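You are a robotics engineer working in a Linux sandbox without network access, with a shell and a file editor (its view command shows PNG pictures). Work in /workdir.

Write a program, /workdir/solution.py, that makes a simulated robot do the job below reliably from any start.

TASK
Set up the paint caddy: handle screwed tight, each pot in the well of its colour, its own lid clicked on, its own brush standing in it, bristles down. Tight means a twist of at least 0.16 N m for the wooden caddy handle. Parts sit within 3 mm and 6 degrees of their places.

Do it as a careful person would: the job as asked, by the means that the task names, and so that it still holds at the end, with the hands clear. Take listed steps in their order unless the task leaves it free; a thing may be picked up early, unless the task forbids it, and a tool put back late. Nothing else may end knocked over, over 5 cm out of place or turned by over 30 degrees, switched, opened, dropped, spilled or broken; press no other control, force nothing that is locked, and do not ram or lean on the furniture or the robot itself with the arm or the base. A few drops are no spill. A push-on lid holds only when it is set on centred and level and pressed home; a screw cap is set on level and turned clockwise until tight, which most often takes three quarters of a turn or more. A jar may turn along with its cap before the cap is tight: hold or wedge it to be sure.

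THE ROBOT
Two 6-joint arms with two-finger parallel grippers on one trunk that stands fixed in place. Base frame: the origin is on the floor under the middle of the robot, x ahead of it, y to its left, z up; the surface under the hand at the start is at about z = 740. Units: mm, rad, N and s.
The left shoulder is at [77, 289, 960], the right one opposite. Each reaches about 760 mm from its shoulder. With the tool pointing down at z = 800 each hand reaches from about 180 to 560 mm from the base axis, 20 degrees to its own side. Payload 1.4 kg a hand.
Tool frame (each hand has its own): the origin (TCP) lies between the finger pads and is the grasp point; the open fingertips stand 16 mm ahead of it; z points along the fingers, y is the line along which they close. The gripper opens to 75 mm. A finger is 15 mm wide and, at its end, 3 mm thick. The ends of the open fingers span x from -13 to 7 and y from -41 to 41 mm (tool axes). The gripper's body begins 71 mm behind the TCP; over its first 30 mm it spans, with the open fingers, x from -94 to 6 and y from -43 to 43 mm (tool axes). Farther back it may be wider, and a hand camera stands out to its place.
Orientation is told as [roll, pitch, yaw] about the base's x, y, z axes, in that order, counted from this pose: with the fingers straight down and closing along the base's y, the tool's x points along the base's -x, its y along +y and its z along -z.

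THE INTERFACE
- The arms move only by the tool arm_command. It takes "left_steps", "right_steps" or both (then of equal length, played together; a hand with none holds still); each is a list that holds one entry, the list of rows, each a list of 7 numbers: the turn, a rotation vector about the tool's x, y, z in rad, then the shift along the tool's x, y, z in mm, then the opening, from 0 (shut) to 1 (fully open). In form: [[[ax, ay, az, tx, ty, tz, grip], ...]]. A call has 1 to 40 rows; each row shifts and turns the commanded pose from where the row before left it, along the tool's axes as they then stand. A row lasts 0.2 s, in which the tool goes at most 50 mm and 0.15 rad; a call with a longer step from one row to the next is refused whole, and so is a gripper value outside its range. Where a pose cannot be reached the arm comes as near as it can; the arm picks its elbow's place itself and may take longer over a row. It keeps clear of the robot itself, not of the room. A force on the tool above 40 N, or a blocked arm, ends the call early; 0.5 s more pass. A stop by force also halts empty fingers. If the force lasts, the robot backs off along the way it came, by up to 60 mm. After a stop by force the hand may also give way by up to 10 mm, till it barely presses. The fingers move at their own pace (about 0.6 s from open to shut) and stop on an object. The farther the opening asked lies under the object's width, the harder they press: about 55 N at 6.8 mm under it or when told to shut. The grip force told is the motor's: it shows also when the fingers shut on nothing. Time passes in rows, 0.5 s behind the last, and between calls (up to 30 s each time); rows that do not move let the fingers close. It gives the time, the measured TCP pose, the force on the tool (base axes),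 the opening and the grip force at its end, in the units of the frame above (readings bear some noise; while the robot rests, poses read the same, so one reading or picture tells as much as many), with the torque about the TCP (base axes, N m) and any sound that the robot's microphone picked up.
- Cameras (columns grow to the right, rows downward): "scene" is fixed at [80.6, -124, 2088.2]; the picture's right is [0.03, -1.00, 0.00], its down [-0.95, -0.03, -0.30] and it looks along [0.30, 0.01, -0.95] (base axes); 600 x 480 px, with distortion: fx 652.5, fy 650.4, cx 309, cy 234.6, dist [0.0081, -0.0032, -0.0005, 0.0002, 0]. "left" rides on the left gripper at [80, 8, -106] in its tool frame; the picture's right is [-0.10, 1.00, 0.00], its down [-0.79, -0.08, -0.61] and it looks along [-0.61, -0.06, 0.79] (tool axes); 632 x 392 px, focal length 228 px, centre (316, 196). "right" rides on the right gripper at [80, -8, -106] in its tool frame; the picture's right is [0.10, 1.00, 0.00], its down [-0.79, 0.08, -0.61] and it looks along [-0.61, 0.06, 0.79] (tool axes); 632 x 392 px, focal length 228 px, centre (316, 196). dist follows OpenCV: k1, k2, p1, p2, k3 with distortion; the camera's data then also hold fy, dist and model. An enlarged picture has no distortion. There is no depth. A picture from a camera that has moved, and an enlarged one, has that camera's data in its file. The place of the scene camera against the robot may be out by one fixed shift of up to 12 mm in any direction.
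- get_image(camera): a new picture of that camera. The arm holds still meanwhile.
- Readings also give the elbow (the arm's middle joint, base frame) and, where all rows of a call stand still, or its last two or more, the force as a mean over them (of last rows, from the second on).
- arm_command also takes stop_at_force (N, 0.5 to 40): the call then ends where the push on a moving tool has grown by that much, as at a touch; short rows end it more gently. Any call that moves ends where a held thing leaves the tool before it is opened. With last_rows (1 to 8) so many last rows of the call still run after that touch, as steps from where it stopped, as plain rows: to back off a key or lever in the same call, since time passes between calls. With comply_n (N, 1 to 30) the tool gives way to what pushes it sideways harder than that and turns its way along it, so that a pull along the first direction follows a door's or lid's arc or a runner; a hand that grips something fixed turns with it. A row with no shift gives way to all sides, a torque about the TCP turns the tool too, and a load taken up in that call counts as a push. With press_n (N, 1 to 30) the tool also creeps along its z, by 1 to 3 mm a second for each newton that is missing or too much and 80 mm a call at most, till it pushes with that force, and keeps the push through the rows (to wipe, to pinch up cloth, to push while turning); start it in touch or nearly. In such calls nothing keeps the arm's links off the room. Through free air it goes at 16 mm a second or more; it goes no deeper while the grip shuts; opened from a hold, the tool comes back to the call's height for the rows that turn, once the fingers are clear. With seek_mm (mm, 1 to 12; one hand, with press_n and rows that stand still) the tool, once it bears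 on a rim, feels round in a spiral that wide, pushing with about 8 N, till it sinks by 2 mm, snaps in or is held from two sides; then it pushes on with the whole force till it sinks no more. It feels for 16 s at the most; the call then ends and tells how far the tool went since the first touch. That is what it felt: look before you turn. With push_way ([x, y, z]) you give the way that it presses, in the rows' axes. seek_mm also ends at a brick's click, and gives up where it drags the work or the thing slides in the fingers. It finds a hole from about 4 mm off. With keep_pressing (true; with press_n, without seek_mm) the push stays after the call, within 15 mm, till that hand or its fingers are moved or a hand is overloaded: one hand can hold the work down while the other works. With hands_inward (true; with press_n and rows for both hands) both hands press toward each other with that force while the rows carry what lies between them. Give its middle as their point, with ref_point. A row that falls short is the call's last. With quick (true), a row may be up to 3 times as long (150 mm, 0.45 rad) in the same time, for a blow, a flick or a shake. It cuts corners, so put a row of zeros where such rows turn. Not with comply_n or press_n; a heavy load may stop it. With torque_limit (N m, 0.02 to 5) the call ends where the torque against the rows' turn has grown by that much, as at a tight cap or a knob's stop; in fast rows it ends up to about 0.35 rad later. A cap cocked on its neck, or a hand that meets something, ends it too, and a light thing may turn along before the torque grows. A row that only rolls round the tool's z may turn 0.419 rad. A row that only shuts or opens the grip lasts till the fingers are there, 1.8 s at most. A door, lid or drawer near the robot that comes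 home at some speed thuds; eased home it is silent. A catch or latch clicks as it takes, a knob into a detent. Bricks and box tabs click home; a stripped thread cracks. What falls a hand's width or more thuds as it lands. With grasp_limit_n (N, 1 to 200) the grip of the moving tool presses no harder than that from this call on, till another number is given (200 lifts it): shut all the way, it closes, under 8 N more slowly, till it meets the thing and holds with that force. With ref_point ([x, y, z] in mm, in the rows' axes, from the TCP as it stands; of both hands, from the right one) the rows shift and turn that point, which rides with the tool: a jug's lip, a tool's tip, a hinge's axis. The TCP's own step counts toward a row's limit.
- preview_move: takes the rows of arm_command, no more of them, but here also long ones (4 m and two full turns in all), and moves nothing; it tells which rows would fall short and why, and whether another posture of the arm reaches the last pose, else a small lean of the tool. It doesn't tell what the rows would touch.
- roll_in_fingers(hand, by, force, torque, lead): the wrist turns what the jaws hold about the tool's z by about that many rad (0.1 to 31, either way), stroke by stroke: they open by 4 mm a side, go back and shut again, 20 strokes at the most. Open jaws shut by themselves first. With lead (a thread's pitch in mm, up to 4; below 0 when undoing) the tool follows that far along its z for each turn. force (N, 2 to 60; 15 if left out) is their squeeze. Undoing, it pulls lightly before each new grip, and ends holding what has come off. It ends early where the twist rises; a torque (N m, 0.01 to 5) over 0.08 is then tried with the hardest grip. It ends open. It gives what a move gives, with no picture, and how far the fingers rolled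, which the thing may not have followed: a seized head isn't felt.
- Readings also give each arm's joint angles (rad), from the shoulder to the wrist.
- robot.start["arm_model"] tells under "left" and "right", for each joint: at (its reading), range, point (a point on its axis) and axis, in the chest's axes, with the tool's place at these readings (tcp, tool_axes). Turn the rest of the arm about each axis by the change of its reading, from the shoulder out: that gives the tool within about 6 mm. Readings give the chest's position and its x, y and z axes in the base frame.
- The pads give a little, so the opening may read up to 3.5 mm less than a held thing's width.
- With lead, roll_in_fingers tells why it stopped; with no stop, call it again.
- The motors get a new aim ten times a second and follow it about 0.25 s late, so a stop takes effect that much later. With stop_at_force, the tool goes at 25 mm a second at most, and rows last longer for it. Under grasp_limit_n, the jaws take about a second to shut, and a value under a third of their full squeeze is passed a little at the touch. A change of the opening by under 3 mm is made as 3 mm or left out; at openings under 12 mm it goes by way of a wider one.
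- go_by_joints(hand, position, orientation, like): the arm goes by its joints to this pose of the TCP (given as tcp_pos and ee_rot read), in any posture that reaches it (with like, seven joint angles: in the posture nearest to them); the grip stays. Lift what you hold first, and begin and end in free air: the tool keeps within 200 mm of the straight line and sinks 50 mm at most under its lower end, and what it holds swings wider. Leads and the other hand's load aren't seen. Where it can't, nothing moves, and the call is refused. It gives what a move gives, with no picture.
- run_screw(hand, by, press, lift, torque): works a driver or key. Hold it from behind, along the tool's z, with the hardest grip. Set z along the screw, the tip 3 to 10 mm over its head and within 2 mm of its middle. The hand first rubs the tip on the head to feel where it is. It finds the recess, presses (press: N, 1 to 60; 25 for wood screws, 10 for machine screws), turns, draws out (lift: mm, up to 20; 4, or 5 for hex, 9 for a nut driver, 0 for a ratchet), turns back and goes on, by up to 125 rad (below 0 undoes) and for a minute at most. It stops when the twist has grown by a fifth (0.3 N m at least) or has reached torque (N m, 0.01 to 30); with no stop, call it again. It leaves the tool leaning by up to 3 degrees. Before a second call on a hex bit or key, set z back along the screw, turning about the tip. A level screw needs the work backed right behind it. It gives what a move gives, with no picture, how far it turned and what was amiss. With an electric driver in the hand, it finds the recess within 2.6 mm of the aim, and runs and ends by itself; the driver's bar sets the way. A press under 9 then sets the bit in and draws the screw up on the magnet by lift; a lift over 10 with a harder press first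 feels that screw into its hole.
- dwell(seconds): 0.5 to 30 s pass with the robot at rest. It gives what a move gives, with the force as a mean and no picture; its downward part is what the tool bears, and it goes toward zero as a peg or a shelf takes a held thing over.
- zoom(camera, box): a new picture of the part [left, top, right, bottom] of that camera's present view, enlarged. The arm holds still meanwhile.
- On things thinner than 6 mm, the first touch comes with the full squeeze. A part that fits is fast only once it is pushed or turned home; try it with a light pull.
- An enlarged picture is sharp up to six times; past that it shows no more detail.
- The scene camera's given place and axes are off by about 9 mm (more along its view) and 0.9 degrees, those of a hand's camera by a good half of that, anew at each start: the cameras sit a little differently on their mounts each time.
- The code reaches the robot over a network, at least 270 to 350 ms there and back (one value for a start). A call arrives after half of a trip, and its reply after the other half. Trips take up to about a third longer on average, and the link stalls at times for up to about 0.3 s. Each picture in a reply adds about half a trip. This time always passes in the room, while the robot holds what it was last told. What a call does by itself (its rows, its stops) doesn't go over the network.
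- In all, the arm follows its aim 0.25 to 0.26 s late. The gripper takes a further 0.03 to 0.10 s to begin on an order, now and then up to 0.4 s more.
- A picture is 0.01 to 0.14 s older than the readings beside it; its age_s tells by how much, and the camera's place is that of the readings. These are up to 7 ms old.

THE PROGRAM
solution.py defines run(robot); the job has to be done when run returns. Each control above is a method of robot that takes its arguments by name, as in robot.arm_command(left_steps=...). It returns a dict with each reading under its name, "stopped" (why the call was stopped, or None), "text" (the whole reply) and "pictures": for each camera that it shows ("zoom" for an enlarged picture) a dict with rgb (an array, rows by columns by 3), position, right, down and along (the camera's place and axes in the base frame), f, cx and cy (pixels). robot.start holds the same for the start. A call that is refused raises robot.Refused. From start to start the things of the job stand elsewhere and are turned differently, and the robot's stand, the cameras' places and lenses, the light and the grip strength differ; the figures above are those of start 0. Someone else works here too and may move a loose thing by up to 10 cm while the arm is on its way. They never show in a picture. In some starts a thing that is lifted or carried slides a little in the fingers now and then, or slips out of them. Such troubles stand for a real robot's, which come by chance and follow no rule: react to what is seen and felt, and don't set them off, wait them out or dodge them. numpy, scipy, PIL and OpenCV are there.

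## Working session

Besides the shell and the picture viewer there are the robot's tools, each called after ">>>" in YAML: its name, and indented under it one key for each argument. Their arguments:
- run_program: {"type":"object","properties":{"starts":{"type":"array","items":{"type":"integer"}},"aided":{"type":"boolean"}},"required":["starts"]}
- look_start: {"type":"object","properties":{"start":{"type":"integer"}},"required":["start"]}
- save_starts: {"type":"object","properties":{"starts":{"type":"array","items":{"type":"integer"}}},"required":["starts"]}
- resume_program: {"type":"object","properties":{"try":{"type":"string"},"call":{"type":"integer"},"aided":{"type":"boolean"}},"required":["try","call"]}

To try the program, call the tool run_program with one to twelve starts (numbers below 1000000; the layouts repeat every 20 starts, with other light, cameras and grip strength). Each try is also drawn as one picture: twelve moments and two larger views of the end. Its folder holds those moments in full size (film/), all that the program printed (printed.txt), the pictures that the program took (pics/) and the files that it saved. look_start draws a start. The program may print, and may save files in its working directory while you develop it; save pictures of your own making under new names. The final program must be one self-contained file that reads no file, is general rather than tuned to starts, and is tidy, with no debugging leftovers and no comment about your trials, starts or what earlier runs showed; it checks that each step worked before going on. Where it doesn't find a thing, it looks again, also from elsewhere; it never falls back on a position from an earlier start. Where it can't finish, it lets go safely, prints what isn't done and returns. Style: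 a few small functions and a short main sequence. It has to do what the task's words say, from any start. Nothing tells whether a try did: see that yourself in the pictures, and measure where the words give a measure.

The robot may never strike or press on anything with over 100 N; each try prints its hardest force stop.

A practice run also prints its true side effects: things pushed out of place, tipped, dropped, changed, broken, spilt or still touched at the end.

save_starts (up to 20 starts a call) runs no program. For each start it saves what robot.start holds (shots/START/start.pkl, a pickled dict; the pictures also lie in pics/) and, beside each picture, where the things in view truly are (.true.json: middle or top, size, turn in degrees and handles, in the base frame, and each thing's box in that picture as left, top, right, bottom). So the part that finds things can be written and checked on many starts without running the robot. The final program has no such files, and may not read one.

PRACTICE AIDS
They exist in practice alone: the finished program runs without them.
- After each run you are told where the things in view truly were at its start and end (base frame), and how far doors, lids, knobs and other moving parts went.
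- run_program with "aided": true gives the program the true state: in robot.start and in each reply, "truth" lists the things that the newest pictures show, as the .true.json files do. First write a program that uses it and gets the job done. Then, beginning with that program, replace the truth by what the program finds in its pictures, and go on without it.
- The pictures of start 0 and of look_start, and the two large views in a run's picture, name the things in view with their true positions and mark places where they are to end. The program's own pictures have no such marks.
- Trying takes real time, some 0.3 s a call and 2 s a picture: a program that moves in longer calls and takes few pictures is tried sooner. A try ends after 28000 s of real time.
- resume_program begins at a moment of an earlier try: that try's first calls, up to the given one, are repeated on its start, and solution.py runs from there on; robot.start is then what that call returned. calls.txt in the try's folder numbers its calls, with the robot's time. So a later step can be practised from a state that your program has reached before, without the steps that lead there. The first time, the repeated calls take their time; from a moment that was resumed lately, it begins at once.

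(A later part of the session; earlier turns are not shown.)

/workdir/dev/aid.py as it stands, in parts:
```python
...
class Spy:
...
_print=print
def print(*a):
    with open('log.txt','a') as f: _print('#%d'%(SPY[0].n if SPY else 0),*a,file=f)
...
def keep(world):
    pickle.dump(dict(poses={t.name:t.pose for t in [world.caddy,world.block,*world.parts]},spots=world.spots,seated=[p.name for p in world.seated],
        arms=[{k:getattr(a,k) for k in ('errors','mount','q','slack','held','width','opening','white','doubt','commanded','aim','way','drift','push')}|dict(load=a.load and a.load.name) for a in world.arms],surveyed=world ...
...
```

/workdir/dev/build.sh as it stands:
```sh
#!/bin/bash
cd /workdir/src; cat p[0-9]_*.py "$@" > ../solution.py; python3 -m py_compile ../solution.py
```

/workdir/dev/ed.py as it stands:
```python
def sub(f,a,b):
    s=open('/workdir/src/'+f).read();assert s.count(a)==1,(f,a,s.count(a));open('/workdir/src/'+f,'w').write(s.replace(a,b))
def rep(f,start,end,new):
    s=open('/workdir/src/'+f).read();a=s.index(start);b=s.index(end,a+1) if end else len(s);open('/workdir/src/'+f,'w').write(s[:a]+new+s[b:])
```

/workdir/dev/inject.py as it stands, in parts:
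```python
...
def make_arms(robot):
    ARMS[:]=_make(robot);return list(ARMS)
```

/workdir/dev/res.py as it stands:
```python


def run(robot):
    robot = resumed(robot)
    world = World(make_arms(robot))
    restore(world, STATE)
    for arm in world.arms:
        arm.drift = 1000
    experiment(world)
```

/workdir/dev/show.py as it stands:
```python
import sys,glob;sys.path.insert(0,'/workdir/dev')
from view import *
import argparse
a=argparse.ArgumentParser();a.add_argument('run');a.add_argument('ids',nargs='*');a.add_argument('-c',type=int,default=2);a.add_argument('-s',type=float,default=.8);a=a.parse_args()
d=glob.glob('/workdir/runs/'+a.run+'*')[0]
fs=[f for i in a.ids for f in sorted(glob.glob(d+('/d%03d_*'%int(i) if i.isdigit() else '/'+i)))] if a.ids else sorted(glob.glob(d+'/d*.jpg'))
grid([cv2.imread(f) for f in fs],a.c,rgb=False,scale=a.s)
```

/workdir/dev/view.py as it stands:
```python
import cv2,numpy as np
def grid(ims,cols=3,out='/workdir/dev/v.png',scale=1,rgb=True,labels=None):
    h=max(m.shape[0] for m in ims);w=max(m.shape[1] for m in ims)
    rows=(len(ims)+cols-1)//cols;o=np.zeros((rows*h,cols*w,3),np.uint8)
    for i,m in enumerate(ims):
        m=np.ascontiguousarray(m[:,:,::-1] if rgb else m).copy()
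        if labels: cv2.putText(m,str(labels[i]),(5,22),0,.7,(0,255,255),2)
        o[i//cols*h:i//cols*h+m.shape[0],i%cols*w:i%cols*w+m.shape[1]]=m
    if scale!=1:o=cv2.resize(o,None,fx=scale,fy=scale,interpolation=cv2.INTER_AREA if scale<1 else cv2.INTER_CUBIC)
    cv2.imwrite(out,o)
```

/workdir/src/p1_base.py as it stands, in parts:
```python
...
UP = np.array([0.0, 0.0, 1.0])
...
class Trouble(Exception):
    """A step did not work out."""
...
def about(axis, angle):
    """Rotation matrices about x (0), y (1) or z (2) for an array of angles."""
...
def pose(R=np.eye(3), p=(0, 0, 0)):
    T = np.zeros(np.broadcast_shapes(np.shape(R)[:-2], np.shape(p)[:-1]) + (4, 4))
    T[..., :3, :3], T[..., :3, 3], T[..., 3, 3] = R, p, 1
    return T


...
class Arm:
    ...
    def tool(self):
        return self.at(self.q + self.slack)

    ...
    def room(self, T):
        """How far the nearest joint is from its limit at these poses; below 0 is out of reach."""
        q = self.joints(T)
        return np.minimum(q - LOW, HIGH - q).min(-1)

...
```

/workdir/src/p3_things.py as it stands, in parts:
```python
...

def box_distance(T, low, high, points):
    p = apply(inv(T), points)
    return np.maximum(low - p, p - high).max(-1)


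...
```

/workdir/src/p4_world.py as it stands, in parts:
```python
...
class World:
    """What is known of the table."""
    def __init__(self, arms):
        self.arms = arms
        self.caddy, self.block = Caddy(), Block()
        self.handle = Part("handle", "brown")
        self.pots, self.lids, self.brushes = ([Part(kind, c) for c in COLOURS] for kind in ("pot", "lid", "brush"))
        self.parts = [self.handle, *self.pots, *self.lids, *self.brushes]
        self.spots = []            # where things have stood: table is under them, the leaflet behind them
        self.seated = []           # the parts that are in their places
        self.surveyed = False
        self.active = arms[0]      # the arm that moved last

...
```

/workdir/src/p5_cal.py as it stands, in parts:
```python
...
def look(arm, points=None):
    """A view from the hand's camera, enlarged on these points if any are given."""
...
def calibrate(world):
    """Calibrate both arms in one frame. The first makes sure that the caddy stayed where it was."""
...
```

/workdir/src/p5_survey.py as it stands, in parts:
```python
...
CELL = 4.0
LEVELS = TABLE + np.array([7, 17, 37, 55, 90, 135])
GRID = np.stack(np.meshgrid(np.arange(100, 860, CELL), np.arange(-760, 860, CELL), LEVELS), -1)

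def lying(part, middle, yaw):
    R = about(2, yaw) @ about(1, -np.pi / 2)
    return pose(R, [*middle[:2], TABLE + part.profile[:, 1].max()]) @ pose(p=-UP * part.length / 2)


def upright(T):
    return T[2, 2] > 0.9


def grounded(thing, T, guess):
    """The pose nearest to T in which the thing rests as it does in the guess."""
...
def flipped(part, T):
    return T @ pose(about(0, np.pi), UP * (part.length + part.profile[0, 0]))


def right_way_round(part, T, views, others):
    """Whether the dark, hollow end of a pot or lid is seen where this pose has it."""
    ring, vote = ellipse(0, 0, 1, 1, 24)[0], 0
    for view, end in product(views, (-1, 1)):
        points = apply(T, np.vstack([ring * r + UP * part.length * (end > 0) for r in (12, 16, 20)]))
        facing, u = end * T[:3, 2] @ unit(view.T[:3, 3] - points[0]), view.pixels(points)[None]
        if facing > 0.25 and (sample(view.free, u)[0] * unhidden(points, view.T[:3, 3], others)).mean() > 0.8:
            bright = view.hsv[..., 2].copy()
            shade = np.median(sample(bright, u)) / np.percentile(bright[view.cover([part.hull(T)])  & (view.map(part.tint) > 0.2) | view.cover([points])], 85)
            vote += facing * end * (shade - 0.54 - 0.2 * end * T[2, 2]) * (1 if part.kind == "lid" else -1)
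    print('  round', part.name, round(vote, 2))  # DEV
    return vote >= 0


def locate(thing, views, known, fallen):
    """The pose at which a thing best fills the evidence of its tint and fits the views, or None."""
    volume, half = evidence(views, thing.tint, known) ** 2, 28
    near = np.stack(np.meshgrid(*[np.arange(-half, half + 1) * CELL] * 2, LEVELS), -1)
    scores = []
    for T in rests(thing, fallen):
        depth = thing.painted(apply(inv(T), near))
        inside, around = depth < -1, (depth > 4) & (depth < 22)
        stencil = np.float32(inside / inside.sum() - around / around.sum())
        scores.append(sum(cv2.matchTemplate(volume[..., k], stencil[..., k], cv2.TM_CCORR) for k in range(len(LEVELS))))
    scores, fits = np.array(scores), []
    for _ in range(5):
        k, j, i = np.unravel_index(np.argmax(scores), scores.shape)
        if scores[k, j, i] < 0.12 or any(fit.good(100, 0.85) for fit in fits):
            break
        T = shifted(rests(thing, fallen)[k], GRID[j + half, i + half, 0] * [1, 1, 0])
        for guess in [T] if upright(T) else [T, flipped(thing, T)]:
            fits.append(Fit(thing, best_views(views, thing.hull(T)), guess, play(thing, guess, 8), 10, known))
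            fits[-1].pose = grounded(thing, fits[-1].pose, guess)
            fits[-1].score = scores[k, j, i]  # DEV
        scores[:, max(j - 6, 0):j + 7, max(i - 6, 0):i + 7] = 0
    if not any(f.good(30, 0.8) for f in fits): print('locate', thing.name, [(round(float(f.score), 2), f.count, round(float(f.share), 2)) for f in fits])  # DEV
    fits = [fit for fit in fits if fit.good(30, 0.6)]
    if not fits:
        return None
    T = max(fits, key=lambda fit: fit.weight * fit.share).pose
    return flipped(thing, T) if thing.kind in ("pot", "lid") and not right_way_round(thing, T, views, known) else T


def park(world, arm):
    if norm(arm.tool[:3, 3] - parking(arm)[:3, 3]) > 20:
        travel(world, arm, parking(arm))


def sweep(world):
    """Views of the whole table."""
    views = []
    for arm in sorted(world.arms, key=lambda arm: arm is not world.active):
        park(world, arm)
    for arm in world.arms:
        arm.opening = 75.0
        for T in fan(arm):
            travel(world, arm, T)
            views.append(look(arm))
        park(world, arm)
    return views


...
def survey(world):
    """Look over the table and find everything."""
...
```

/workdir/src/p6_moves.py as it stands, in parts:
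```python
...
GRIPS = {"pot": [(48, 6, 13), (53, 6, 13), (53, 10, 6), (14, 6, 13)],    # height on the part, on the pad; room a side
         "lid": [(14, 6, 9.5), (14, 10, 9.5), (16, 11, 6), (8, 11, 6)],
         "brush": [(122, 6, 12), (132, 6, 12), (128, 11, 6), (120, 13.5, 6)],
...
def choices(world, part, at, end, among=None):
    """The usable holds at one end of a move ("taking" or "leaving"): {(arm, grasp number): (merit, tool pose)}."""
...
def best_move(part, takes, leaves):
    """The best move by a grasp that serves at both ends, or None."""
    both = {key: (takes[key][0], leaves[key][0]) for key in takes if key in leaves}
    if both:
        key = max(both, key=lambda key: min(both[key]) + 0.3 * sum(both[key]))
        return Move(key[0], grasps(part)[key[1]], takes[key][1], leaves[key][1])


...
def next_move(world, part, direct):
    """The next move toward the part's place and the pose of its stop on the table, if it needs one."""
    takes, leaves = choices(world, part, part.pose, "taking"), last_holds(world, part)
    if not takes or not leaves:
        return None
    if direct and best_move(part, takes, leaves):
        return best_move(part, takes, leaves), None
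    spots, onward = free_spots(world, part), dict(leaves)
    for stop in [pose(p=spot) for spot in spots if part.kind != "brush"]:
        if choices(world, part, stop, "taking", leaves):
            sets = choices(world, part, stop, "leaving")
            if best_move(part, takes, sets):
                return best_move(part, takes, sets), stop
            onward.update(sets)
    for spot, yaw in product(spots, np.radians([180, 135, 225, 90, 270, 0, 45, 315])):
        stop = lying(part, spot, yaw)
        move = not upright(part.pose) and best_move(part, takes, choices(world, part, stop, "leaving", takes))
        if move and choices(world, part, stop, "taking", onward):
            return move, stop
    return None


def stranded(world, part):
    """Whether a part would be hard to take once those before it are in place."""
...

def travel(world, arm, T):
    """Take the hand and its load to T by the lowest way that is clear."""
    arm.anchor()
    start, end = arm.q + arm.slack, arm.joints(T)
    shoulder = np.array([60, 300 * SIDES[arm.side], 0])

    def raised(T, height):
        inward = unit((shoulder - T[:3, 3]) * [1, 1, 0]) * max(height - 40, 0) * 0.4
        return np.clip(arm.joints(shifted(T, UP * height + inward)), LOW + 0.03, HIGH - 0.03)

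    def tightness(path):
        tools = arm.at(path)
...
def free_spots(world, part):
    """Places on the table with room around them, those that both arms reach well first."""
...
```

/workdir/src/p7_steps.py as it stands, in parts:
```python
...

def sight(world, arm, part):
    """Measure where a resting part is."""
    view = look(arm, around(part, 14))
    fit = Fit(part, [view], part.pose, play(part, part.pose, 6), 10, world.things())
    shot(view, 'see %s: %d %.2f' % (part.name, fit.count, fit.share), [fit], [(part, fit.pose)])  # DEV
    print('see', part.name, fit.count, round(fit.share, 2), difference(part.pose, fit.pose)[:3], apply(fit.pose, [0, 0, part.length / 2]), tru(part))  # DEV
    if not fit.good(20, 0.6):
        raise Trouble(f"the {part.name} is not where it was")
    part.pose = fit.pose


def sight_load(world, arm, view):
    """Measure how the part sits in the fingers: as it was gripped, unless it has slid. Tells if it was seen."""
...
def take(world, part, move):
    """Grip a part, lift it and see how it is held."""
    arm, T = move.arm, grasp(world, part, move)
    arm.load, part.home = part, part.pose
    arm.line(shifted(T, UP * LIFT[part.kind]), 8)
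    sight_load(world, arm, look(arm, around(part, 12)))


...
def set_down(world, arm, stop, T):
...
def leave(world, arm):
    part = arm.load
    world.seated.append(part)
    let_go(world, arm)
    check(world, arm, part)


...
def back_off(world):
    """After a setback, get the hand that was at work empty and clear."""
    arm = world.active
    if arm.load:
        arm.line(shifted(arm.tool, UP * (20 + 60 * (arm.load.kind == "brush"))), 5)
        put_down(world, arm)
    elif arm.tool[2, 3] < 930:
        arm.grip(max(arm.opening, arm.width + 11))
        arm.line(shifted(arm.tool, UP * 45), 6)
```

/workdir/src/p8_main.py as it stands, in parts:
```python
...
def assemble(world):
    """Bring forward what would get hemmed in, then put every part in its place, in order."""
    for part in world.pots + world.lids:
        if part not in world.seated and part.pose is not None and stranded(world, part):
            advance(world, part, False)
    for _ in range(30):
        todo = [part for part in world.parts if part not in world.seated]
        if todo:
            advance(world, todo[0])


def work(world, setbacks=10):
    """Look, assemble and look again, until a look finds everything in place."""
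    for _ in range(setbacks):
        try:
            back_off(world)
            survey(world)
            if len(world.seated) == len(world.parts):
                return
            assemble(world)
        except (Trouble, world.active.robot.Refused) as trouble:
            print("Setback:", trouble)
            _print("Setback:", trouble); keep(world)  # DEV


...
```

>>> resume_program:
  try: "033_start55"
  call: 172
  aided: true

```text
start 55: the program ran to its end; ended at 1554 s after 447 calls; force stops 0; side effects: none; picture: runs/034_start55/film.png
truly, at the start (base frame, mm): paint caddy middle [430.0, 150.0, 764.0], turned -90.0 degrees; red paint pot middle [357.0, 497.0, 771.0], turned 9.0 degrees; red chubby brush middle [531.0, -158.0, 822.0], turned -128.0 degrees; yellow paint pot middle [321.0, 203.0, 771.0], turned 174.0 degrees; yellow chubby brush middle [503.0, -195.0, 822.0], turned -128.0 degrees; green paint pot middle [440.0, 408.0, 771.0], turned -53.0 degrees; green chubby brush middle [475.0, -231.0, 822.0], turned -128.0 degrees; blue paint pot middle [528.0, 169.0, 771.0], turned -39.0 degrees; blue chubby brush middle [559.0, -122.0, 822.0], turned -128.0 degrees; wooden caddy handle middle [316.0, 93.0, 757.0], turned -129.0 degrees; red funnel lid middle [364.0, -127.0, 751.0], turned -102.0 degrees; yellow funnel lid middle [332.0, 391.0, 751.0], turned 18.0 degrees; green funnel lid middle [532.0, 34.0, 751.0], turned -23.0 degrees; blue funnel lid middle [230.0, 252.0, 751.0], turned -58.0 degrees; brush block middle [517.0, -176.0, 764.0], turned -128.0 degrees; leaflet middle [694.0, 172.0, 873.0], turned -93.0 degrees
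truly, at the end (base frame, mm): paint caddy middle [488.0, -2.0, 764.0], turned -96.0 degrees; red paint pot middle [357.0, 497.0, 771.0], turned 9.0 degrees; red chubby brush middle [551.0, -190.0, 822.0], turned -130.0 degrees; yellow paint pot middle [321.0, 203.0, 771.0], turned 174.0 degrees; yellow chubby brush middle [522.0, -222.0, 823.0], turned -135.0 degrees; green paint pot middle [440.0, 408.0, 771.0], turned -53.0 degrees; green chubby brush middle [492.0, -261.0, 822.0], turned -131.0 degrees; blue paint pot middle [575.0, 163.0, 771.0], turned -29.0 degrees; blue chubby brush middle [578.0, -151.0, 822.0], turned -132.0 degrees; wooden caddy handle middle [494.0, -3.0, 831.0], turned 19.0 degrees; red funnel lid middle [364.0, -127.0, 751.0], turned -102.0 degrees; yellow funnel lid middle [332.0, 391.0, 751.0], turned 18.0 degrees; green funnel lid middle [564.0, 15.0, 751.0], turned 24.0 degrees; blue funnel lid middle [230.0, 252.0, 751.0], turned -58.0 degrees
Setback: there is no way to move the green lid
Setback: there is no way to move the green lid
Setback: there is no way to move the green lid
Setback: there is no way to move the green lid
Setback: there is no way to move the green lid
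Setback: there is no way to move the green lid
Setback: there is no way to move the green lid
Setback: there is no way to move the green lid
Setback: there is no way to move the green lid
Setback: there is no way to move the green lid
```

```bash
cd /workdir && cat > /tmp/e.py <<'E'
exec(open('/workdir/dev/ed.py').read())
sub('p8_main.py','and stranded(world, part):','and stranded(world, part) and next_move(world, part, False):')
E
python3 /tmp/e.py; cat > /tmp/x.py <<'E'
STATE='/workdir/runs/030_start55/w332.pkl'
def bring(world,part,how,yaws=(180,135,225,90,270,0,45,315)):
    takes=choices(world,part,part.pose,'taking')
    for spot in free_spots(world,part):
        for yaw in np.radians(yaws if how=='lie' else [0]):
            stop=lying(part,spot,yaw) if how=='lie' else pose(about(0,np.pi),spot+UP*part.length)
            move=best_move(part,takes,choices(world,part,stop,'leaving',takes))
            if move:
                print('=====',part.name,move.arm.side,how,np.degrees(np.arccos(-move.take[2,2])).round(),np.degrees(np.arccos(-move.leave[2,2])).round(),stop[:3,3],np.degrees(yaw))
                take(world,part,move);set_down(world,move.arm,stop,move.leave);return
    raise Trouble('no way')
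def experiment(world):
    for part,hows in ((world.pots[1],['lie','inv']),(world.pots[2],['lie']),(world.lids[1],['lie','inv']),(world.brushes[0],['lie']),(world.brushes[2],['lie'])):
        try:
            for how in hows: bring(world,part,how)
        except Trouble as e: _print(part.name,repr(e));back_off(world)
    work(world)
E
dev/build.sh ../dev/aid.py ../dev/res.py /tmp/x.py
```

```text
(no output)
```

>>> resume_program:
  try: "030_start55"
  call: 332
  aided: true

```text
start 55: the program ran to its end; ended at 2400 s after 668 calls; force stops 0; side effects: none; picture: runs/035_start55/film.png
truly, at the start (base frame, mm): paint caddy middle [430.0, 150.0, 764.0], turned -90.0 degrees; red paint pot middle [357.0, 497.0, 771.0], turned 9.0 degrees; red chubby brush middle [531.0, -158.0, 822.0], turned -128.0 degrees; yellow paint pot middle [321.0, 203.0, 771.0], turned 174.0 degrees; yellow chubby brush middle [503.0, -195.0, 822.0], turned -128.0 degrees; green paint pot middle [440.0, 408.0, 771.0], turned -53.0 degrees; green chubby brush middle [475.0, -231.0, 822.0], turned -128.0 degrees; blue paint pot middle [528.0, 169.0, 771.0], turned -39.0 degrees; blue chubby brush middle [559.0, -122.0, 822.0], turned -128.0 degrees; wooden caddy handle middle [316.0, 93.0, 757.0], turned -129.0 degrees; red funnel lid middle [364.0, -127.0, 751.0], turned -102.0 degrees; yellow funnel lid middle [332.0, 391.0, 751.0], turned 18.0 degrees; green funnel lid middle [532.0, 34.0, 751.0], turned -23.0 degrees; blue funnel lid middle [230.0, 252.0, 751.0], turned -58.0 degrees; brush block middle [517.0, -176.0, 764.0], turned -128.0 degrees; leaflet middle [694.0, 172.0, 873.0], turned -93.0 degrees
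truly, at the end (base frame, mm): paint caddy middle [430.0, 150.0, 764.0], turned -90.0 degrees; red paint pot middle [436.0, 287.0, 779.0], turned -28.0 degrees; red chubby brush middle [292.0, 360.0, 747.0], turned -90.0 degrees; yellow paint pot middle [436.0, 212.0, 779.0], turned 80.0 degrees; yellow chubby brush middle [503.0, -195.0, 822.0], turned -128.0 degrees; green paint pot middle [193.0, 108.0, 764.0], turned -100.0 degrees; green chubby brush middle [452.0, -101.0, 747.0], turned 1.0 degrees; blue paint pot middle [528.0, 169.0, 771.0], turned -39.0 degrees; blue chubby brush middle [559.0, -122.0, 822.0], turned -128.0 degrees; wooden caddy handle middle [436.0, 150.0, 827.0], turned -51.0 degrees; red funnel lid middle [364.0, -127.0, 751.0], turned -102.0 degrees; yellow funnel lid middle [307.0, -46.0, 767.0], turned -40.0 degrees; green funnel lid middle [532.0, 34.0, 751.0], turned -23.0 degrees; blue funnel lid middle [230.0, 252.0, 751.0], turned -58.0 degrees
yellow lid Trouble('no way')
Setback: the green pot is not where it was
Setback: the green pot is not to be seen
Setback: the green pot is not to be seen
Setback: the green pot is not to be seen
Setback: the green pot is not to be seen
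Setback: the green pot is not to be seen
Setback: the green pot is not to be seen
Setback: the green pot is not to be seen
Setback: the green pot is not to be seen
Setback: the green pot is not to be seen
```

```bash
cd /workdir && grep "====\|STOP\|!\|set \|Setback\|found.*green pot\|locate green pot\|round yellow\|round green\|see green pot\|held green pot" runs/035_start55/log.txt | head -48 | cut -c1-170; ls runs/035_start55/d*green_pot*
```

```text
#2 ===== yellow pot right lie 60.0 38.0 [268.1  81.9 764. ] 135.0
#19 set [-0.7 -0.4 -0.6] [ 0.4 -0.   2.8]
#23 ===== yellow pot left inv 38.0 52.0 [290.  60. 802.] 0.0
#26    ! left hand out of reach, approached as far as the arm can: row 17 (row 17: the arm would meet the robot's body; short by 8.0 mm and 0.017 rad)
#42 set [ 0.4 -0.2  0.6] [-0.2 -0.1  0.7]
#46 ===== green pot left lie 60.0 35.0 [268.1 138.1 764. ] 225.0
#48 see green pot 94 0.98 [ 0.8  1.9 -1.2] [437.4 413.1 769.8] ([440.0, 408.0, 771.0], -53.0, 0)
#50 see green pot 107 0.96 [ 0.7 -0.2  0.5] [438.4 413.1 770.3] ([440.0, 408.0, 771.0], -53.0, 0)
#55 held green pot 78 1.0 [-0.7 -0.5  0. ] [ 0.1 -0.4] [438.4 412.2 816.1] 0.8 ([440.0, 408.0, 817.0], -53.0, 1)
#58 held green pot 77 1.0 [-0.6 -0.5  0. ] [ 0.1 -0.5] [292.9 163.2 809.6] 88.8 ([296.0, 160.0, 810.0], -44.0, 89)
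#61 set [ 1.6 -0.2 -0.2] [-1.  -0.2  1.1]
#65 see green pot 96 0.89 [-0.5  8.   0.5] [298.9 154.2 763.8] ([302.0, 151.0, 764.0], -45.0, 90)
#65 ===== yellow lid left lie 45.0 45.0 [317.8 -32.2 767.8] 45.0
#82 set [-0.4 -1.4  1.8] [ 0.6 -2.   0.9]
#88 ===== red brush left lie 90.0 0.0 [215.8 360.  747.3] 180.0
#104 set [ 0.6  0.4 -0.4] [2.  0.6 2.4]
#108 ===== green brush right lie 75.0 15.0 [450.  -25.8 747.3] 90.0
#124 set [-0.5  0.5  1.1] [1.8 0.7 1.7]
#176   round yellow pot -1.26
#176 locate green pot [(0.67, 150, 0.28), (0.54, 188, 0.34), (0.28, 60, 0.11), (0.21, 69, 0.14), (0.19, 87, 0.25)]
#176   round green lid 1.59
#176 locate green pot [(0.67, 150, 0.28), (0.28, 60, 0.11), (0.21, 69, 0.14), (0.18, 47, 0.1), (0.15, 83, 0.15)]
#176   round green pot -0.04
#176   found green pot [299.4 154.5 764. ] -0.0 ([302.0, 151.0, 764.0], -45.0, 90)
#176   round yellow lid -0.16
#176 ===== red pot left tilt 0.0 stop None
#200 ===== yellow pot left tilt 38.0 stop [308.1  81.9 764. ]
#217 set [-1.7  0.9 -0.7] [0.3 0.6 3.9]
#221 ===== yellow pot right tilt 35.0 stop [330.  60. 740.]
#236 set [-0.7  0.1 -0. ] [0.3 0.7 2.3]
#240 ===== yellow pot left tilt 0.0 stop None
#266 ===== green pot left tilt 12.0 stop [268.1 141.9 764. ]
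#268 see green pot 0 0.0 [0. 0. 0.] [299.4 154.5 764. ] ([193.0, 108.0, 764.0], -100.0, 90)
#268 Setback: the green pot is not where it was
#315 locate green pot [(0.53, 185, 0.33), (0.42, 216, 0.41), (0.18, 93, 0.27), (0.18, 41, 0.09), (0.13, 22, 0.04)]
#315   round green lid 1.43
#315 locate green pot [(0.42, 216, 0.41), (0.18, 41, 0.09), (0.13, 22, 0.04)]
#315 locate green pot [(0.43, 159, 0.34), (0.43, 170, 0.37), (0.16, 97, 0.19), (0.16, 90, 0.17)]
#315   round yellow lid 0.1
#315 Setback: the green pot is not to be seen
#360 locate green pot [(0.53, 189, 0.34), (0.42, 193, 0.37), (0.18, 39, 0.08), (0.18, 98, 0.28), (0.13, 32, 0.06)]
#360   round green lid 1.46
#360 locate green pot [(0.42, 193, 0.37), (0.18, 39, 0.08), (0.13, 32, 0.06)]
#360 locate green pot [(0.44, 153, 0.33), (0.44, 155, 0.33), (0.15, 84, 0.16), (0.15, 87, 0.16)]
#360   round yellow lid 0.11
#360 Setback: the green pot is not to be seen
#404 locate green pot [(0.53, 191, 0.34), (0.42, 191, 0.36), (0.19, 93, 0.27), (0.18, 36, 0.08), (0.13, 28, 0.05)]
#404   round green lid 1.56
runs/035_start55/d048_see_green_pot.jpg
runs/035_start55/d050_see_green_pot.jpg
runs/035_start55/d055_held_green_pot.jpg
runs/035_start55/d058_held_green_pot.jpg
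runs/035_start55/d065_see_green_pot.jpg
runs/035_start55/d268_see_green_pot.jpg
```

```bash
cd /workdir && awk '/^#176 =====/,/^#268/' runs/035_start55/log.txt | grep "====\| at \|tight\|set\|!" | cut -c1-100; python3 dev/show.py 035_start55 'd20[24]_see*' 'd2[12][0-9]_*' 'd23[0-9]*' -c 3 -s .5
```

```text
#176 ===== red pot left tilt 0.0 stop None
#182 at [-0.7 -0.6  0.7] [0.3 0.  0.7]
#200 ===== yellow pot left tilt 38.0 stop [308.1  81.9 764. ]
#200 tight way left 6.6
#207 at [ 1.  -1.2  3.4] [0.  1.5 0.6]
#208 at [ 0.3 -0.4  2.4] [ 0.1 -0.   0.7]
#217 set [-1.7  0.9 -0.7] [0.3 0.6 3.9]
#221 ===== yellow pot right tilt 35.0 stop [330.  60. 740.]
#228 at [-0.3  0.3  1.3] [0.1 0.1 0.6]
#236 set [-0.7  0.1 -0. ] [0.3 0.7 2.3]
#240 ===== yellow pot left tilt 0.0 stop None
#248 at [ 0.9 -0.5  1.3] [0.2 0.1 0.9]
#266 ===== green pot left tilt 12.0 stop [268.1 141.9 764. ]
```

View /workdir/dev/v.png

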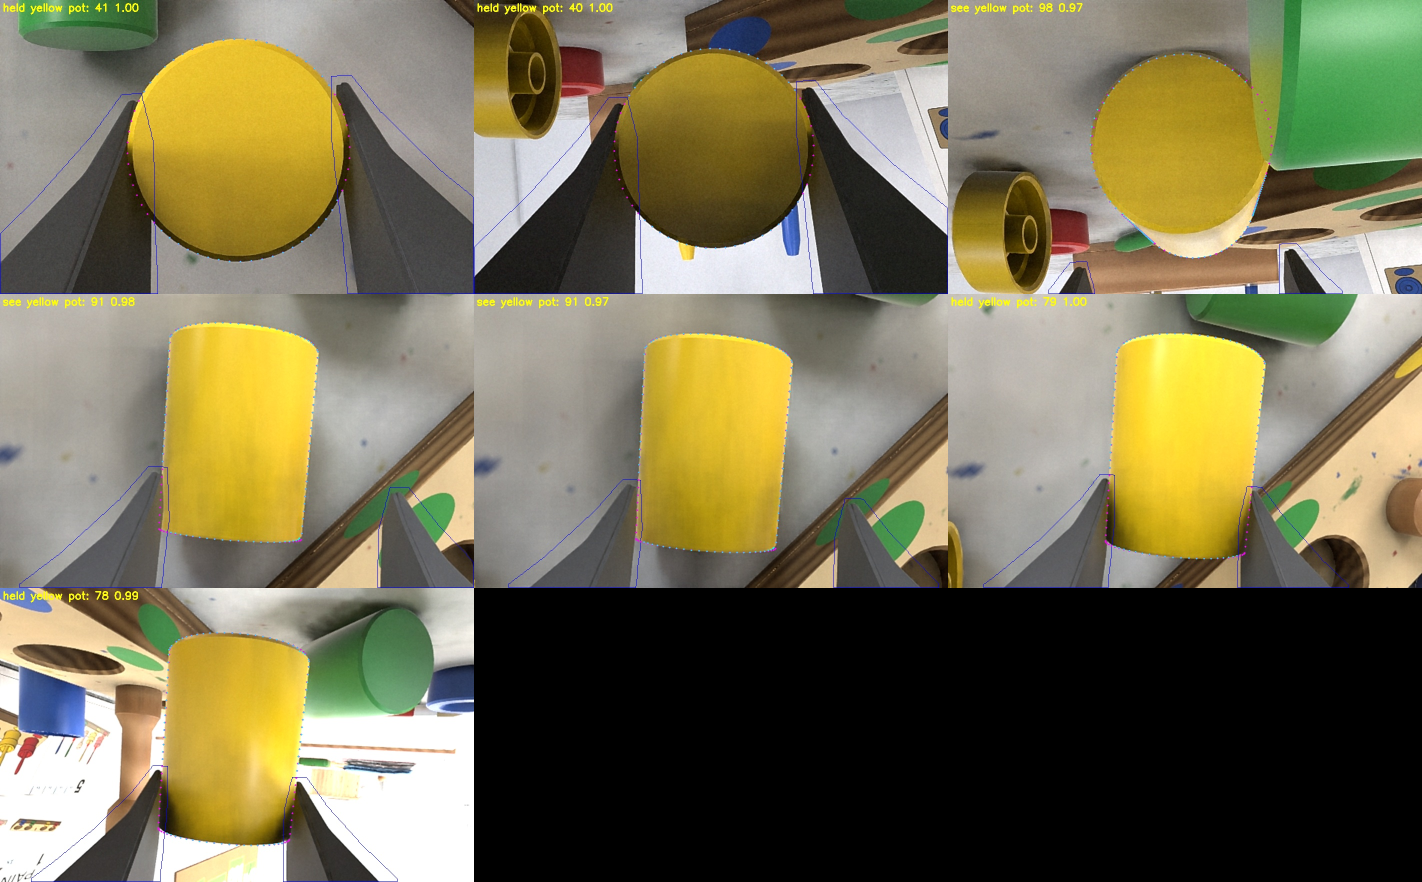

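```bash
cd /workdir && cat > /tmp/e.py <<'E'
exec(open('/workdir/dev/ed.py').read())
f='p5_survey.py'
sub(f,'np.arange(100, 860, CELL), np.arange(-760, 860, CELL)','np.arange(40, 860, CELL), np.arange(-860, 860, CELL)')
sub(f,'''    """Views of the whole table."""
    views = []
''','''    """Views of the whole table, from other places each time."""
    views, rng = [], np.random.default_rng(world.sweeps)
''')
sub(f,'''            travel(world, arm, T)
            views.append(look(arm))
        park(world, arm)
''','''            other = pose(about(2, rng.uniform(-0.3, 0.3)) @ T[:3, :3], T[:3, 3] + [0, rng.uniform(-40, 40), 0])
            travel(world, arm, other if world.sweeps and arm.room(other) > 0.05 else T)
            views.append(look(arm))
        park(world, arm)
    world.sweeps += 1
''')
sub('p4_world.py','''        self.surveyed = False
''','''        self.surveyed, self.sweeps = False, 0
''')
sub('p6_moves.py','(8, 11, 6)]','(7, 11, 6)]')
sub('p6_moves.py','''    if direct and best_move(part, takes, leaves):''','''    if direct and (upright(part.pose) or part.kind not in HOLLOW) and best_move(part, takes, leaves):''')
sub(f,'thing.kind in ("pot", "lid") and not','thing.kind in HOLLOW and not')
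sub('p3_things.py','''

def box_distance''','''HOLLOW = {"pot": 1, "lid": -1}                                          # the open end, along z


def box_distance''')
sub(f,'''(1 if part.kind == "lid" else -1)''','''-HOLLOW[part.kind]''')
f='p7_steps.py'
sub(f,'''    sight(world, arm, part)
    part.pose = grounded(part, part.pose, stop)
''','''    view = sight(world, arm, part)
    part.pose = grounded(part, part.pose, stop)
    if part.kind in HOLLOW and upright(stop) and not upright(part.home):
        part.pose = part.pose if right_way_round(part, part.pose, [view], []) else flipped(part, part.pose)
''')
sub(f,'''    """Measure where a resting part is."""''','''    """Measure where a resting part is. Returns the view."""''')
sub(f,'''was")
    part.pose = fit.pose
''','''was")
    part.pose = fit.pose
    return view
''')
rep('p8_main.py','def work(',None,'''def work(world):
    """Look, assemble and look again, until a look finds everything in place or nothing is gained."""
    best, fruitless = 0, 0
    while fruitless < 6:
        try:
            back_off(world)
            survey(world)
            if len(world.seated) == len(world.parts):
                return
            assemble(world)
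        except (Trouble, world.active.robot.Refused) as trouble:
            print("Setback:", trouble)
            _print("Setback:", str(trouble)[:70]); keep(world)  # DEV
        fruitless = 0 if len(world.seated) > best else fruitless + 1
        best = max(best, len(world.seated))


def run(robot):
    robot = Spy(robot)  # DEV
    world = World(make_arms(robot))
    try:
        calibrate(world)
        work(world)
        back_off(world)
        park(world, world.active)
    except (Trouble, robot.Refused) as trouble:
        print("Giving up:", trouble)
    todo = [part.name for part in world.parts if part not in world.seated]
    print("Not done: " + ", ".join(todo) if todo else "The caddy is set up.")
    _print("Not done:", todo)  # DEV
''')
sub('p7_steps.py','''    elif arm.tool[2, 3] < 930:''','''    elif arm.tool[2, 3] < 940:''')
E
python3 /tmp/e.py; dev/build.sh ../dev/aid.py
```

```text
(no output)
```

>>> run_program:
  starts: [60,68,74,76,63,69]
  aided: true

```text
start 60: the program ran to its end; ended at 1539 s after 722 calls; force stops 0; side effects: none; picture: runs/036_start60/film.png
truly, at the start (base frame, mm): paint caddy middle [535.0, -65.0, 764.0], turned -91.0 degrees; red paint pot middle [466.0, 194.0, 771.0], turned 69.0 degrees; red chubby brush middle [428.0, -357.0, 822.0], turned -58.0 degrees; yellow paint pot middle [611.0, 162.0, 771.0], turned 90.0 degrees; yellow chubby brush middle [453.0, -396.0, 822.0], turned -58.0 degrees; green paint pot middle [498.0, 281.0, 771.0], turned -71.0 degrees; green chubby brush middle [478.0, -434.0, 822.0], turned -58.0 degrees; blue paint pot middle [375.0, 276.0, 771.0], turned 108.0 degrees; blue chubby brush middle [404.0, -318.0, 822.0], turned -58.0 degrees;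 wooden caddy handle middle [394.0, 52.0, 757.0], turned -2.0 degrees; red funnel lid middle [668.0, -171.0, 751.0], turned 99.0 degrees; yellow funnel lid middle [348.0, 163.0, 751.0], turned 162.0 degrees; green funnel lid middle [327.0, -100.0, 751.0], turned -168.0 degrees; blue funnel lid middle [635.0, 14.0, 751.0], turned -88.0 degrees; brush block middle [441.0, -376.0, 764.0], turned -58.0 degrees
truly, at the end (base frame, mm): paint caddy middle [535.0, -65.0, 764.0], turned -91.0 degrees; red paint pot middle [543.0, 71.0, 779.0], turned 58.0 degrees; red chubby brush middle [543.0, 71.0, 826.0], turned 37.0 degrees; yellow paint pot middle [541.0, -4.0, 779.0], turned 42.0 degrees; yellow chubby brush middle [540.0, -4.0, 827.0], turned -10.0 degrees; green paint pot middle [539.0, -127.0, 779.0], turned -51.0 degrees; green chubby brush middle [541.0, -126.0, 827.0], turned -22.0 degrees; blue paint pot middle [538.0, -202.0, 779.0], turned 70.0 degrees; blue chubby brush middle [537.0, -202.0, 827.0], turned -41.0 degrees; wooden caddy handle middle [541.0, -65.0, 827.0], turned -99.0 degrees; red funnel lid middle [543.0, 71.0, 811.0], turned 92.0 degrees; yellow funnel lid middle [541.0, -4.0, 811.0], turned 137.0 degrees; green funnel lid middle [539.0, -127.0, 811.0], turned -147.0 degrees; blue funnel lid middle [538.0, -202.0, 811.0], turned -133.0 degrees; brush block middle [441.0, -376.0, 764.0], turned -58.0 degrees
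Not done: []

start 68: the program ran to its end; ended at 1864 s after 830 calls; force stops 0; side effects: none; picture: runs/036_start68/film.png
truly, at the start (base frame, mm): paint caddy middle [560.0, -290.0, 764.0], turned -91.0 degrees; red paint pot middle [309.0, 279.0, 771.0], turned 3.0 degrees; red chubby brush middle [460.0, -292.0, 822.0], turned -90.0 degrees; yellow paint pot middle [553.0, 188.0, 771.0], turned -124.0 degrees; yellow chubby brush middle [460.0, -338.0, 822.0], turned -90.0 degrees; green paint pot middle [637.0, 220.0, 771.0], turned -46.0 degrees; green chubby brush middle [460.0, -384.0, 822.0], turned -90.0 degrees; blue paint pot middle [512.0, 378.0, 771.0], turned 95.0 degrees; blue chubby brush middle [460.0, -246.0, 822.0], turned -90.0 degrees; wooden caddy handle middle [275.0, -122.0, 757.0], turned -98.0 degrees; red funnel lid middle [397.0, 109.0, 751.0], turned 151.0 degrees; yellow funnel lid middle [496.0, 85.0, 751.0], turned -169.0 degrees; green funnel lid middle [280.0, 42.0, 751.0], turned -127.0 degrees; blue funnel lid middle [496.0, -2.0, 751.0], turned -20.0 degrees; brush block middle [460.0, -315.0, 764.0], turned -90.0 degrees
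truly, at the end (base frame, mm): paint caddy middle [561.0, -290.0, 764.0], turned -91.0 degrees; red paint pot middle [569.0, -154.0, 779.0], turned -59.0 degrees; red chubby brush middle [571.0, -153.0, 827.0], turned -76.0 degrees; yellow paint pot middle [567.0, -229.0, 779.0], turned 128.0 degrees; yellow chubby brush middle [569.0, -229.0, 826.0], turned -31.0 degrees; green paint pot middle [565.0, -352.0, 779.0], turned -84.0 degrees; green chubby brush middle [564.0, -353.0, 826.0], turned -86.0 degrees; blue paint pot middle [565.0, -428.0, 779.0], turned -6.0 degrees; blue chubby brush middle [569.0, -429.0, 826.0], turned -112.0 degrees; wooden caddy handle middle [567.0, -291.0, 827.0], turned -16.0 degrees; red funnel lid middle [569.0, -154.0, 811.0], turned 120.0 degrees; yellow funnel lid middle [567.0, -229.0, 811.0], turned 101.0 degrees; green funnel lid middle [565.0, -352.0, 811.0], turned -135.0 degrees; blue funnel lid middle [565.0, -428.0, 811.0], turned -67.0 degrees; brush block middle [460.0, -315.0, 764.0], turned -90.0 degrees
Setback: the brown handle is not where it was
Setback: no room to take the yellow pot
Not done: []

start 74: the program ran to its end; ended at 1518 s after 721 calls; force stops 0; side effects: none; picture: runs/036_start74/film.png
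truly, at the start (base frame, mm): paint caddy middle [430.0, 250.0, 764.0], turned -90.0 degrees; red paint pot middle [460.0, 508.0, 771.0], turned 3.0 degrees; red chubby brush middle [505.0, -41.0, 822.0], turned -58.0 degrees; yellow paint pot middle [574.0, 389.0, 771.0], turned 138.0 degrees; yellow chubby brush middle [529.0, -80.0, 822.0], turned -58.0 degrees; green paint pot middle [590.0, 672.0, 771.0], turned 2.0 degrees; green chubby brush middle [554.0, -119.0, 822.0], turned -58.0 degrees; blue paint pot middle [326.0, 155.0, 771.0], turned -77.0 degrees; blue chubby brush middle [480.0, -2.0, 822.0], turned -58.0 degrees; wooden caddy handle middle [363.0, -219.0, 757.0], turned 74.0 degrees; red funnel lid middle [587.0, 276.0, 751.0], turned 102.0 degrees; yellow funnel lid middle [230.0, 372.0, 751.0], turned -78.0 degrees; green funnel lid middle [367.0, -24.0, 751.0], turned -164.0 degrees; blue funnel lid middle [269.0, 249.0, 751.0], turned 119.0 degrees; brush block middle [517.0, -61.0, 764.0], turned -58.0 degrees
truly, at the end (base frame, mm): paint caddy middle [430.0, 249.0, 764.0], turned -90.0 degrees; red paint pot middle [435.0, 386.0, 779.0], turned 7.0 degrees; red chubby brush middle [437.0, 386.0, 827.0], turned 9.0 degrees; yellow paint pot middle [435.0, 311.0, 779.0], turned 60.0 degrees; yellow chubby brush middle [437.0, 312.0, 827.0], turned -16.0 degrees; green paint pot middle [436.0, 188.0, 779.0], turned 14.0 degrees; green chubby brush middle [436.0, 188.0, 826.0], turned -29.0 degrees; blue paint pot middle [435.0, 113.0, 779.0], turned -90.0 degrees; blue chubby brush middle [434.0, 113.0, 827.0], turned -45.0 degrees; wooden caddy handle middle [436.0, 249.0, 827.0], turned -20.0 degrees; red funnel lid middle [435.0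, 386.0, 811.0], turned 167.0 degrees; yellow funnel lid middle [435.0, 311.0, 811.0], turned -67.0 degrees; green funnel lid middle [436.0, 188.0, 811.0], turned -146.0 degrees; blue funnel lid middle [435.0, 113.0, 811.0], turned 172.0 degrees
Setback: the yellow lid is not where it was
Not done: []

start 76: the program ran to its end; ended at 2470 s after 1058 calls; force stops 0; side effects: none; picture: runs/036_start76/film.png
truly, at the start (base frame, mm): paint caddy middle [495.0, 94.0, 764.0], turned -94.0 degrees; red paint pot middle [296.0, 167.0, 771.0], turned 150.0 degrees; red chubby brush middle [494.0, -200.0, 822.0], turned -83.0 degrees; yellow paint pot middle [449.0, 339.0, 771.0], turned -69.0 degrees; yellow chubby brush middle [500.0, -245.0, 822.0], turned -83.0 degrees; green paint pot middle [571.0, 333.0, 771.0], turned -52.0 degrees; green chubby brush middle [506.0, -291.0, 822.0], turned -83.0 degrees; blue paint pot middle [434.0, 498.0, 771.0], turned -175.0 degrees; blue chubby brush middle [489.0, -154.0, 822.0], turned -83.0 degrees; wooden caddy handle middle [643.0, -219.0, 757.0], turned -54.0 degrees; red funnel lid middle [611.0, 239.0, 751.0], turned -98.0 degrees; yellow funnel lid middle [385.0, 73.0, 751.0], turned -30.0 degrees; green funnel lid middle [318.0, -214.0, 751.0], turned 162.0 degrees; blue funnel lid middle [619.0, 31.0, 751.0], turned 55.0 degrees; brush block middle [497.0, -222.0, 764.0], turned -83.0 degrees
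truly, at the end (base frame, mm): paint caddy middle [496.0, 93.0, 764.0], turned -94.0 degrees; red paint pot middle [512.0, 229.0, 779.0], turned 177.0 degrees; red chubby brush middle [511.0, 230.0, 826.0], turned -45.0 degrees; yellow paint pot middle [506.0, 154.0, 779.0], turned -1.0 degrees; yellow chubby brush middle [507.0, 155.0, 827.0], turned -58.0 degrees; green paint pot middle [497.0, 30.0, 779.0], turned -151.0 degrees; green chubby brush middle [497.0, 30.0, 826.0], turned -45.0 degrees; blue paint pot middle [492.0, -45.0, 779.0], turned 107.0 degrees; blue chubby brush middle [492.0, -45.0, 827.0], turned -75.0 degrees; wooden caddy handle middle [502.0, 92.0, 827.0], turned 37.0 degrees; red funnel lid middle [512.0, 229.0, 811.0], turned -103.0 degrees; yellow funnel lid middle [506.0, 154.0, 811.0], turned -70.0 degrees; green funnel lid middle [497.0, 30.0, 811.0], turned 147.0 degrees; blue funnel lid middle [492.0, -45.0, 811.0], turned 3.0 degrees
Setback: the green pot is not seen in the fingers
Setback: a part slipped from the fingers
Setback: the green lid is not where it was
Setback: the green lid is not where it was
Setback: the green lid is not where it was
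Not done: []

start 63: the program ran to its end; ended at 1456 s after 692 calls; force stops 0; side effects: none; picture: runs/036_start63/film.png
truly, at the start (base frame, mm): paint caddy middle [493.0, 29.0, 764.0], turned -87.0 degrees; red paint pot middle [330.0, 402.0, 771.0], turned 50.0 degrees; red chubby brush middle [532.0, -258.0, 822.0], turned -69.0 degrees; yellow paint pot middle [579.0, 453.0, 771.0], turned -60.0 degrees; yellow chubby brush middle [549.0, -301.0, 822.0], turned -69.0 degrees; green paint pot middle [277.0, 184.0, 771.0], turned 11.0 degrees; green chubby brush middle [565.0, -344.0, 822.0], turned -69.0 degrees; blue paint pot middle [586.0, 273.0, 771.0], turned 176.0 degrees; blue chubby brush middle [516.0, -215.0, 822.0], turned -69.0 degrees; wooden caddy handle middle [638.0, -109.0, 757.0], turned -54.0 degrees; red funnel lid middle [309.0, -100.0, 751.0], turned 134.0 degrees; yellow funnel lid middle [473.0, 262.0, 751.0], turned 53.0 degrees; green funnel lid middle [425.0, -205.0, 751.0], turned 43.0 degrees; blue funnel lid middle [371.0, 135.0, 751.0], turned -137.0 degrees; brush block middle [541.0, -280.0, 764.0], turned -69.0 degrees
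truly, at the end (base frame, mm): paint caddy middle [492.0, 29.0, 764.0], turned -87.0 degrees; red paint pot middle [492.0, 165.0, 779.0], turned 11.0 degrees; red chubby brush middle [493.0, 166.0, 826.0], turned -36.0 degrees; yellow paint pot middle [496.0, 90.0, 779.0], turned -141.0 degrees; yellow chubby brush middle [495.0, 90.0, 826.0], turned -35.0 degrees; green paint pot middle [500.0, -34.0, 779.0], turned 19.0 degrees; green chubby brush middle [502.0, -32.0, 827.0], turned -30.0 degrees; blue paint pot middle [504.0, -108.0, 779.0], turned 118.0 degrees; blue chubby brush middle [506.0, -108.0, 827.0], turned -54.0 degrees; wooden caddy handle middle [498.0, 29.0, 827.0], turned 28.0 degrees; red funnel lid middle [492.0, 165.0, 811.0], turned 172.0 degrees; yellow funnel lid middle [496.0, 90.0, 811.0], turned 37.0 degrees; green funnel lid middle [500.0, -34.0, 811.0], turned 86.0 degrees; blue funnel lid middle [504.0, -108.0, 811.0], turned -162.0 degrees
Not done: []

start 69: the program ran to its end; ended at 1836 s after 858 calls; force stops 0; side effects: none; picture: runs/036_start69/film.png
truly, at the start (base frame, mm): paint caddy middle [485.0, 33.0, 764.0], turned -77.0 degrees; red paint pot middle [418.0, 415.0, 771.0], turned -170.0 degrees; red chubby brush middle [663.0, -209.0, 822.0], turned -83.0 degrees; yellow paint pot middle [420.0, 270.0, 771.0], turned -57.0 degrees; yellow chubby brush middle [669.0, -255.0, 822.0], turned -83.0 degrees; green paint pot middle [659.0, 25.0, 771.0], turned 113.0 degrees; green chubby brush middle [674.0, -301.0, 822.0], turned -83.0 degrees; blue paint pot middle [598.0, 411.0, 771.0], turned -49.0 degrees; blue chubby brush middle [658.0, -164.0, 822.0], turned -83.0 degrees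; wooden caddy handle middle [488.0, -211.0, 757.0], turned -165.0 degrees; red funnel lid middle [328.0, -190.0, 751.0], turned 65.0 degrees; yellow funnel lid middle [572.0, 270.0, 751.0], turned -67.0 degrees; green funnel lid middle [378.0, -303.0, 751.0], turned -86.0 degrees; blue funnel lid middle [323.0, 288.0, 751.0], turned 41.0 degrees; brush block middle [666.0, -232.0, 764.0], turned -83.0 degrees
truly, at the end (base frame, mm): paint caddy middle [485.0, 33.0, 764.0], turned -77.0 degrees; red paint pot middle [461.0, 168.0, 779.0], turned -170.0 degrees; red chubby brush middle [462.0, 169.0, 826.0], turned -38.0 degrees; yellow paint pot middle [478.0, 95.0, 779.0], turned 17.0 degrees; yellow chubby brush middle [480.0, 97.0, 826.0], turned -13.0 degrees; green paint pot middle [504.0, -26.0, 779.0], turned -175.0 degrees; green chubby brush middle [504.0, -27.0, 827.0], turned -45.0 degrees; blue paint pot middle [521.0, -99.0, 779.0], turned -109.0 degrees; blue chubby brush middle [524.0, -96.0, 826.0], turned -72.0 degrees; wooden caddy handle middle [491.0, 35.0, 827.0], turned -29.0 degrees; red funnel lid middle [461.0, 168.0, 811.0], turned 108.0 degrees; yellow funnel lid middle [478.0, 95.0, 811.0], turned -102.0 degrees; green funnel lid middle [504.0, -26.0, 811.0], turned -22.0 degrees; blue funnel lid middle [521.0, -99.0, 811.0], turned -48.0 degrees
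Setback: a part slipped from the fingers
Setback: the red pot is not where it was
Setback: a part slipped from the fingers
Not done: []
```

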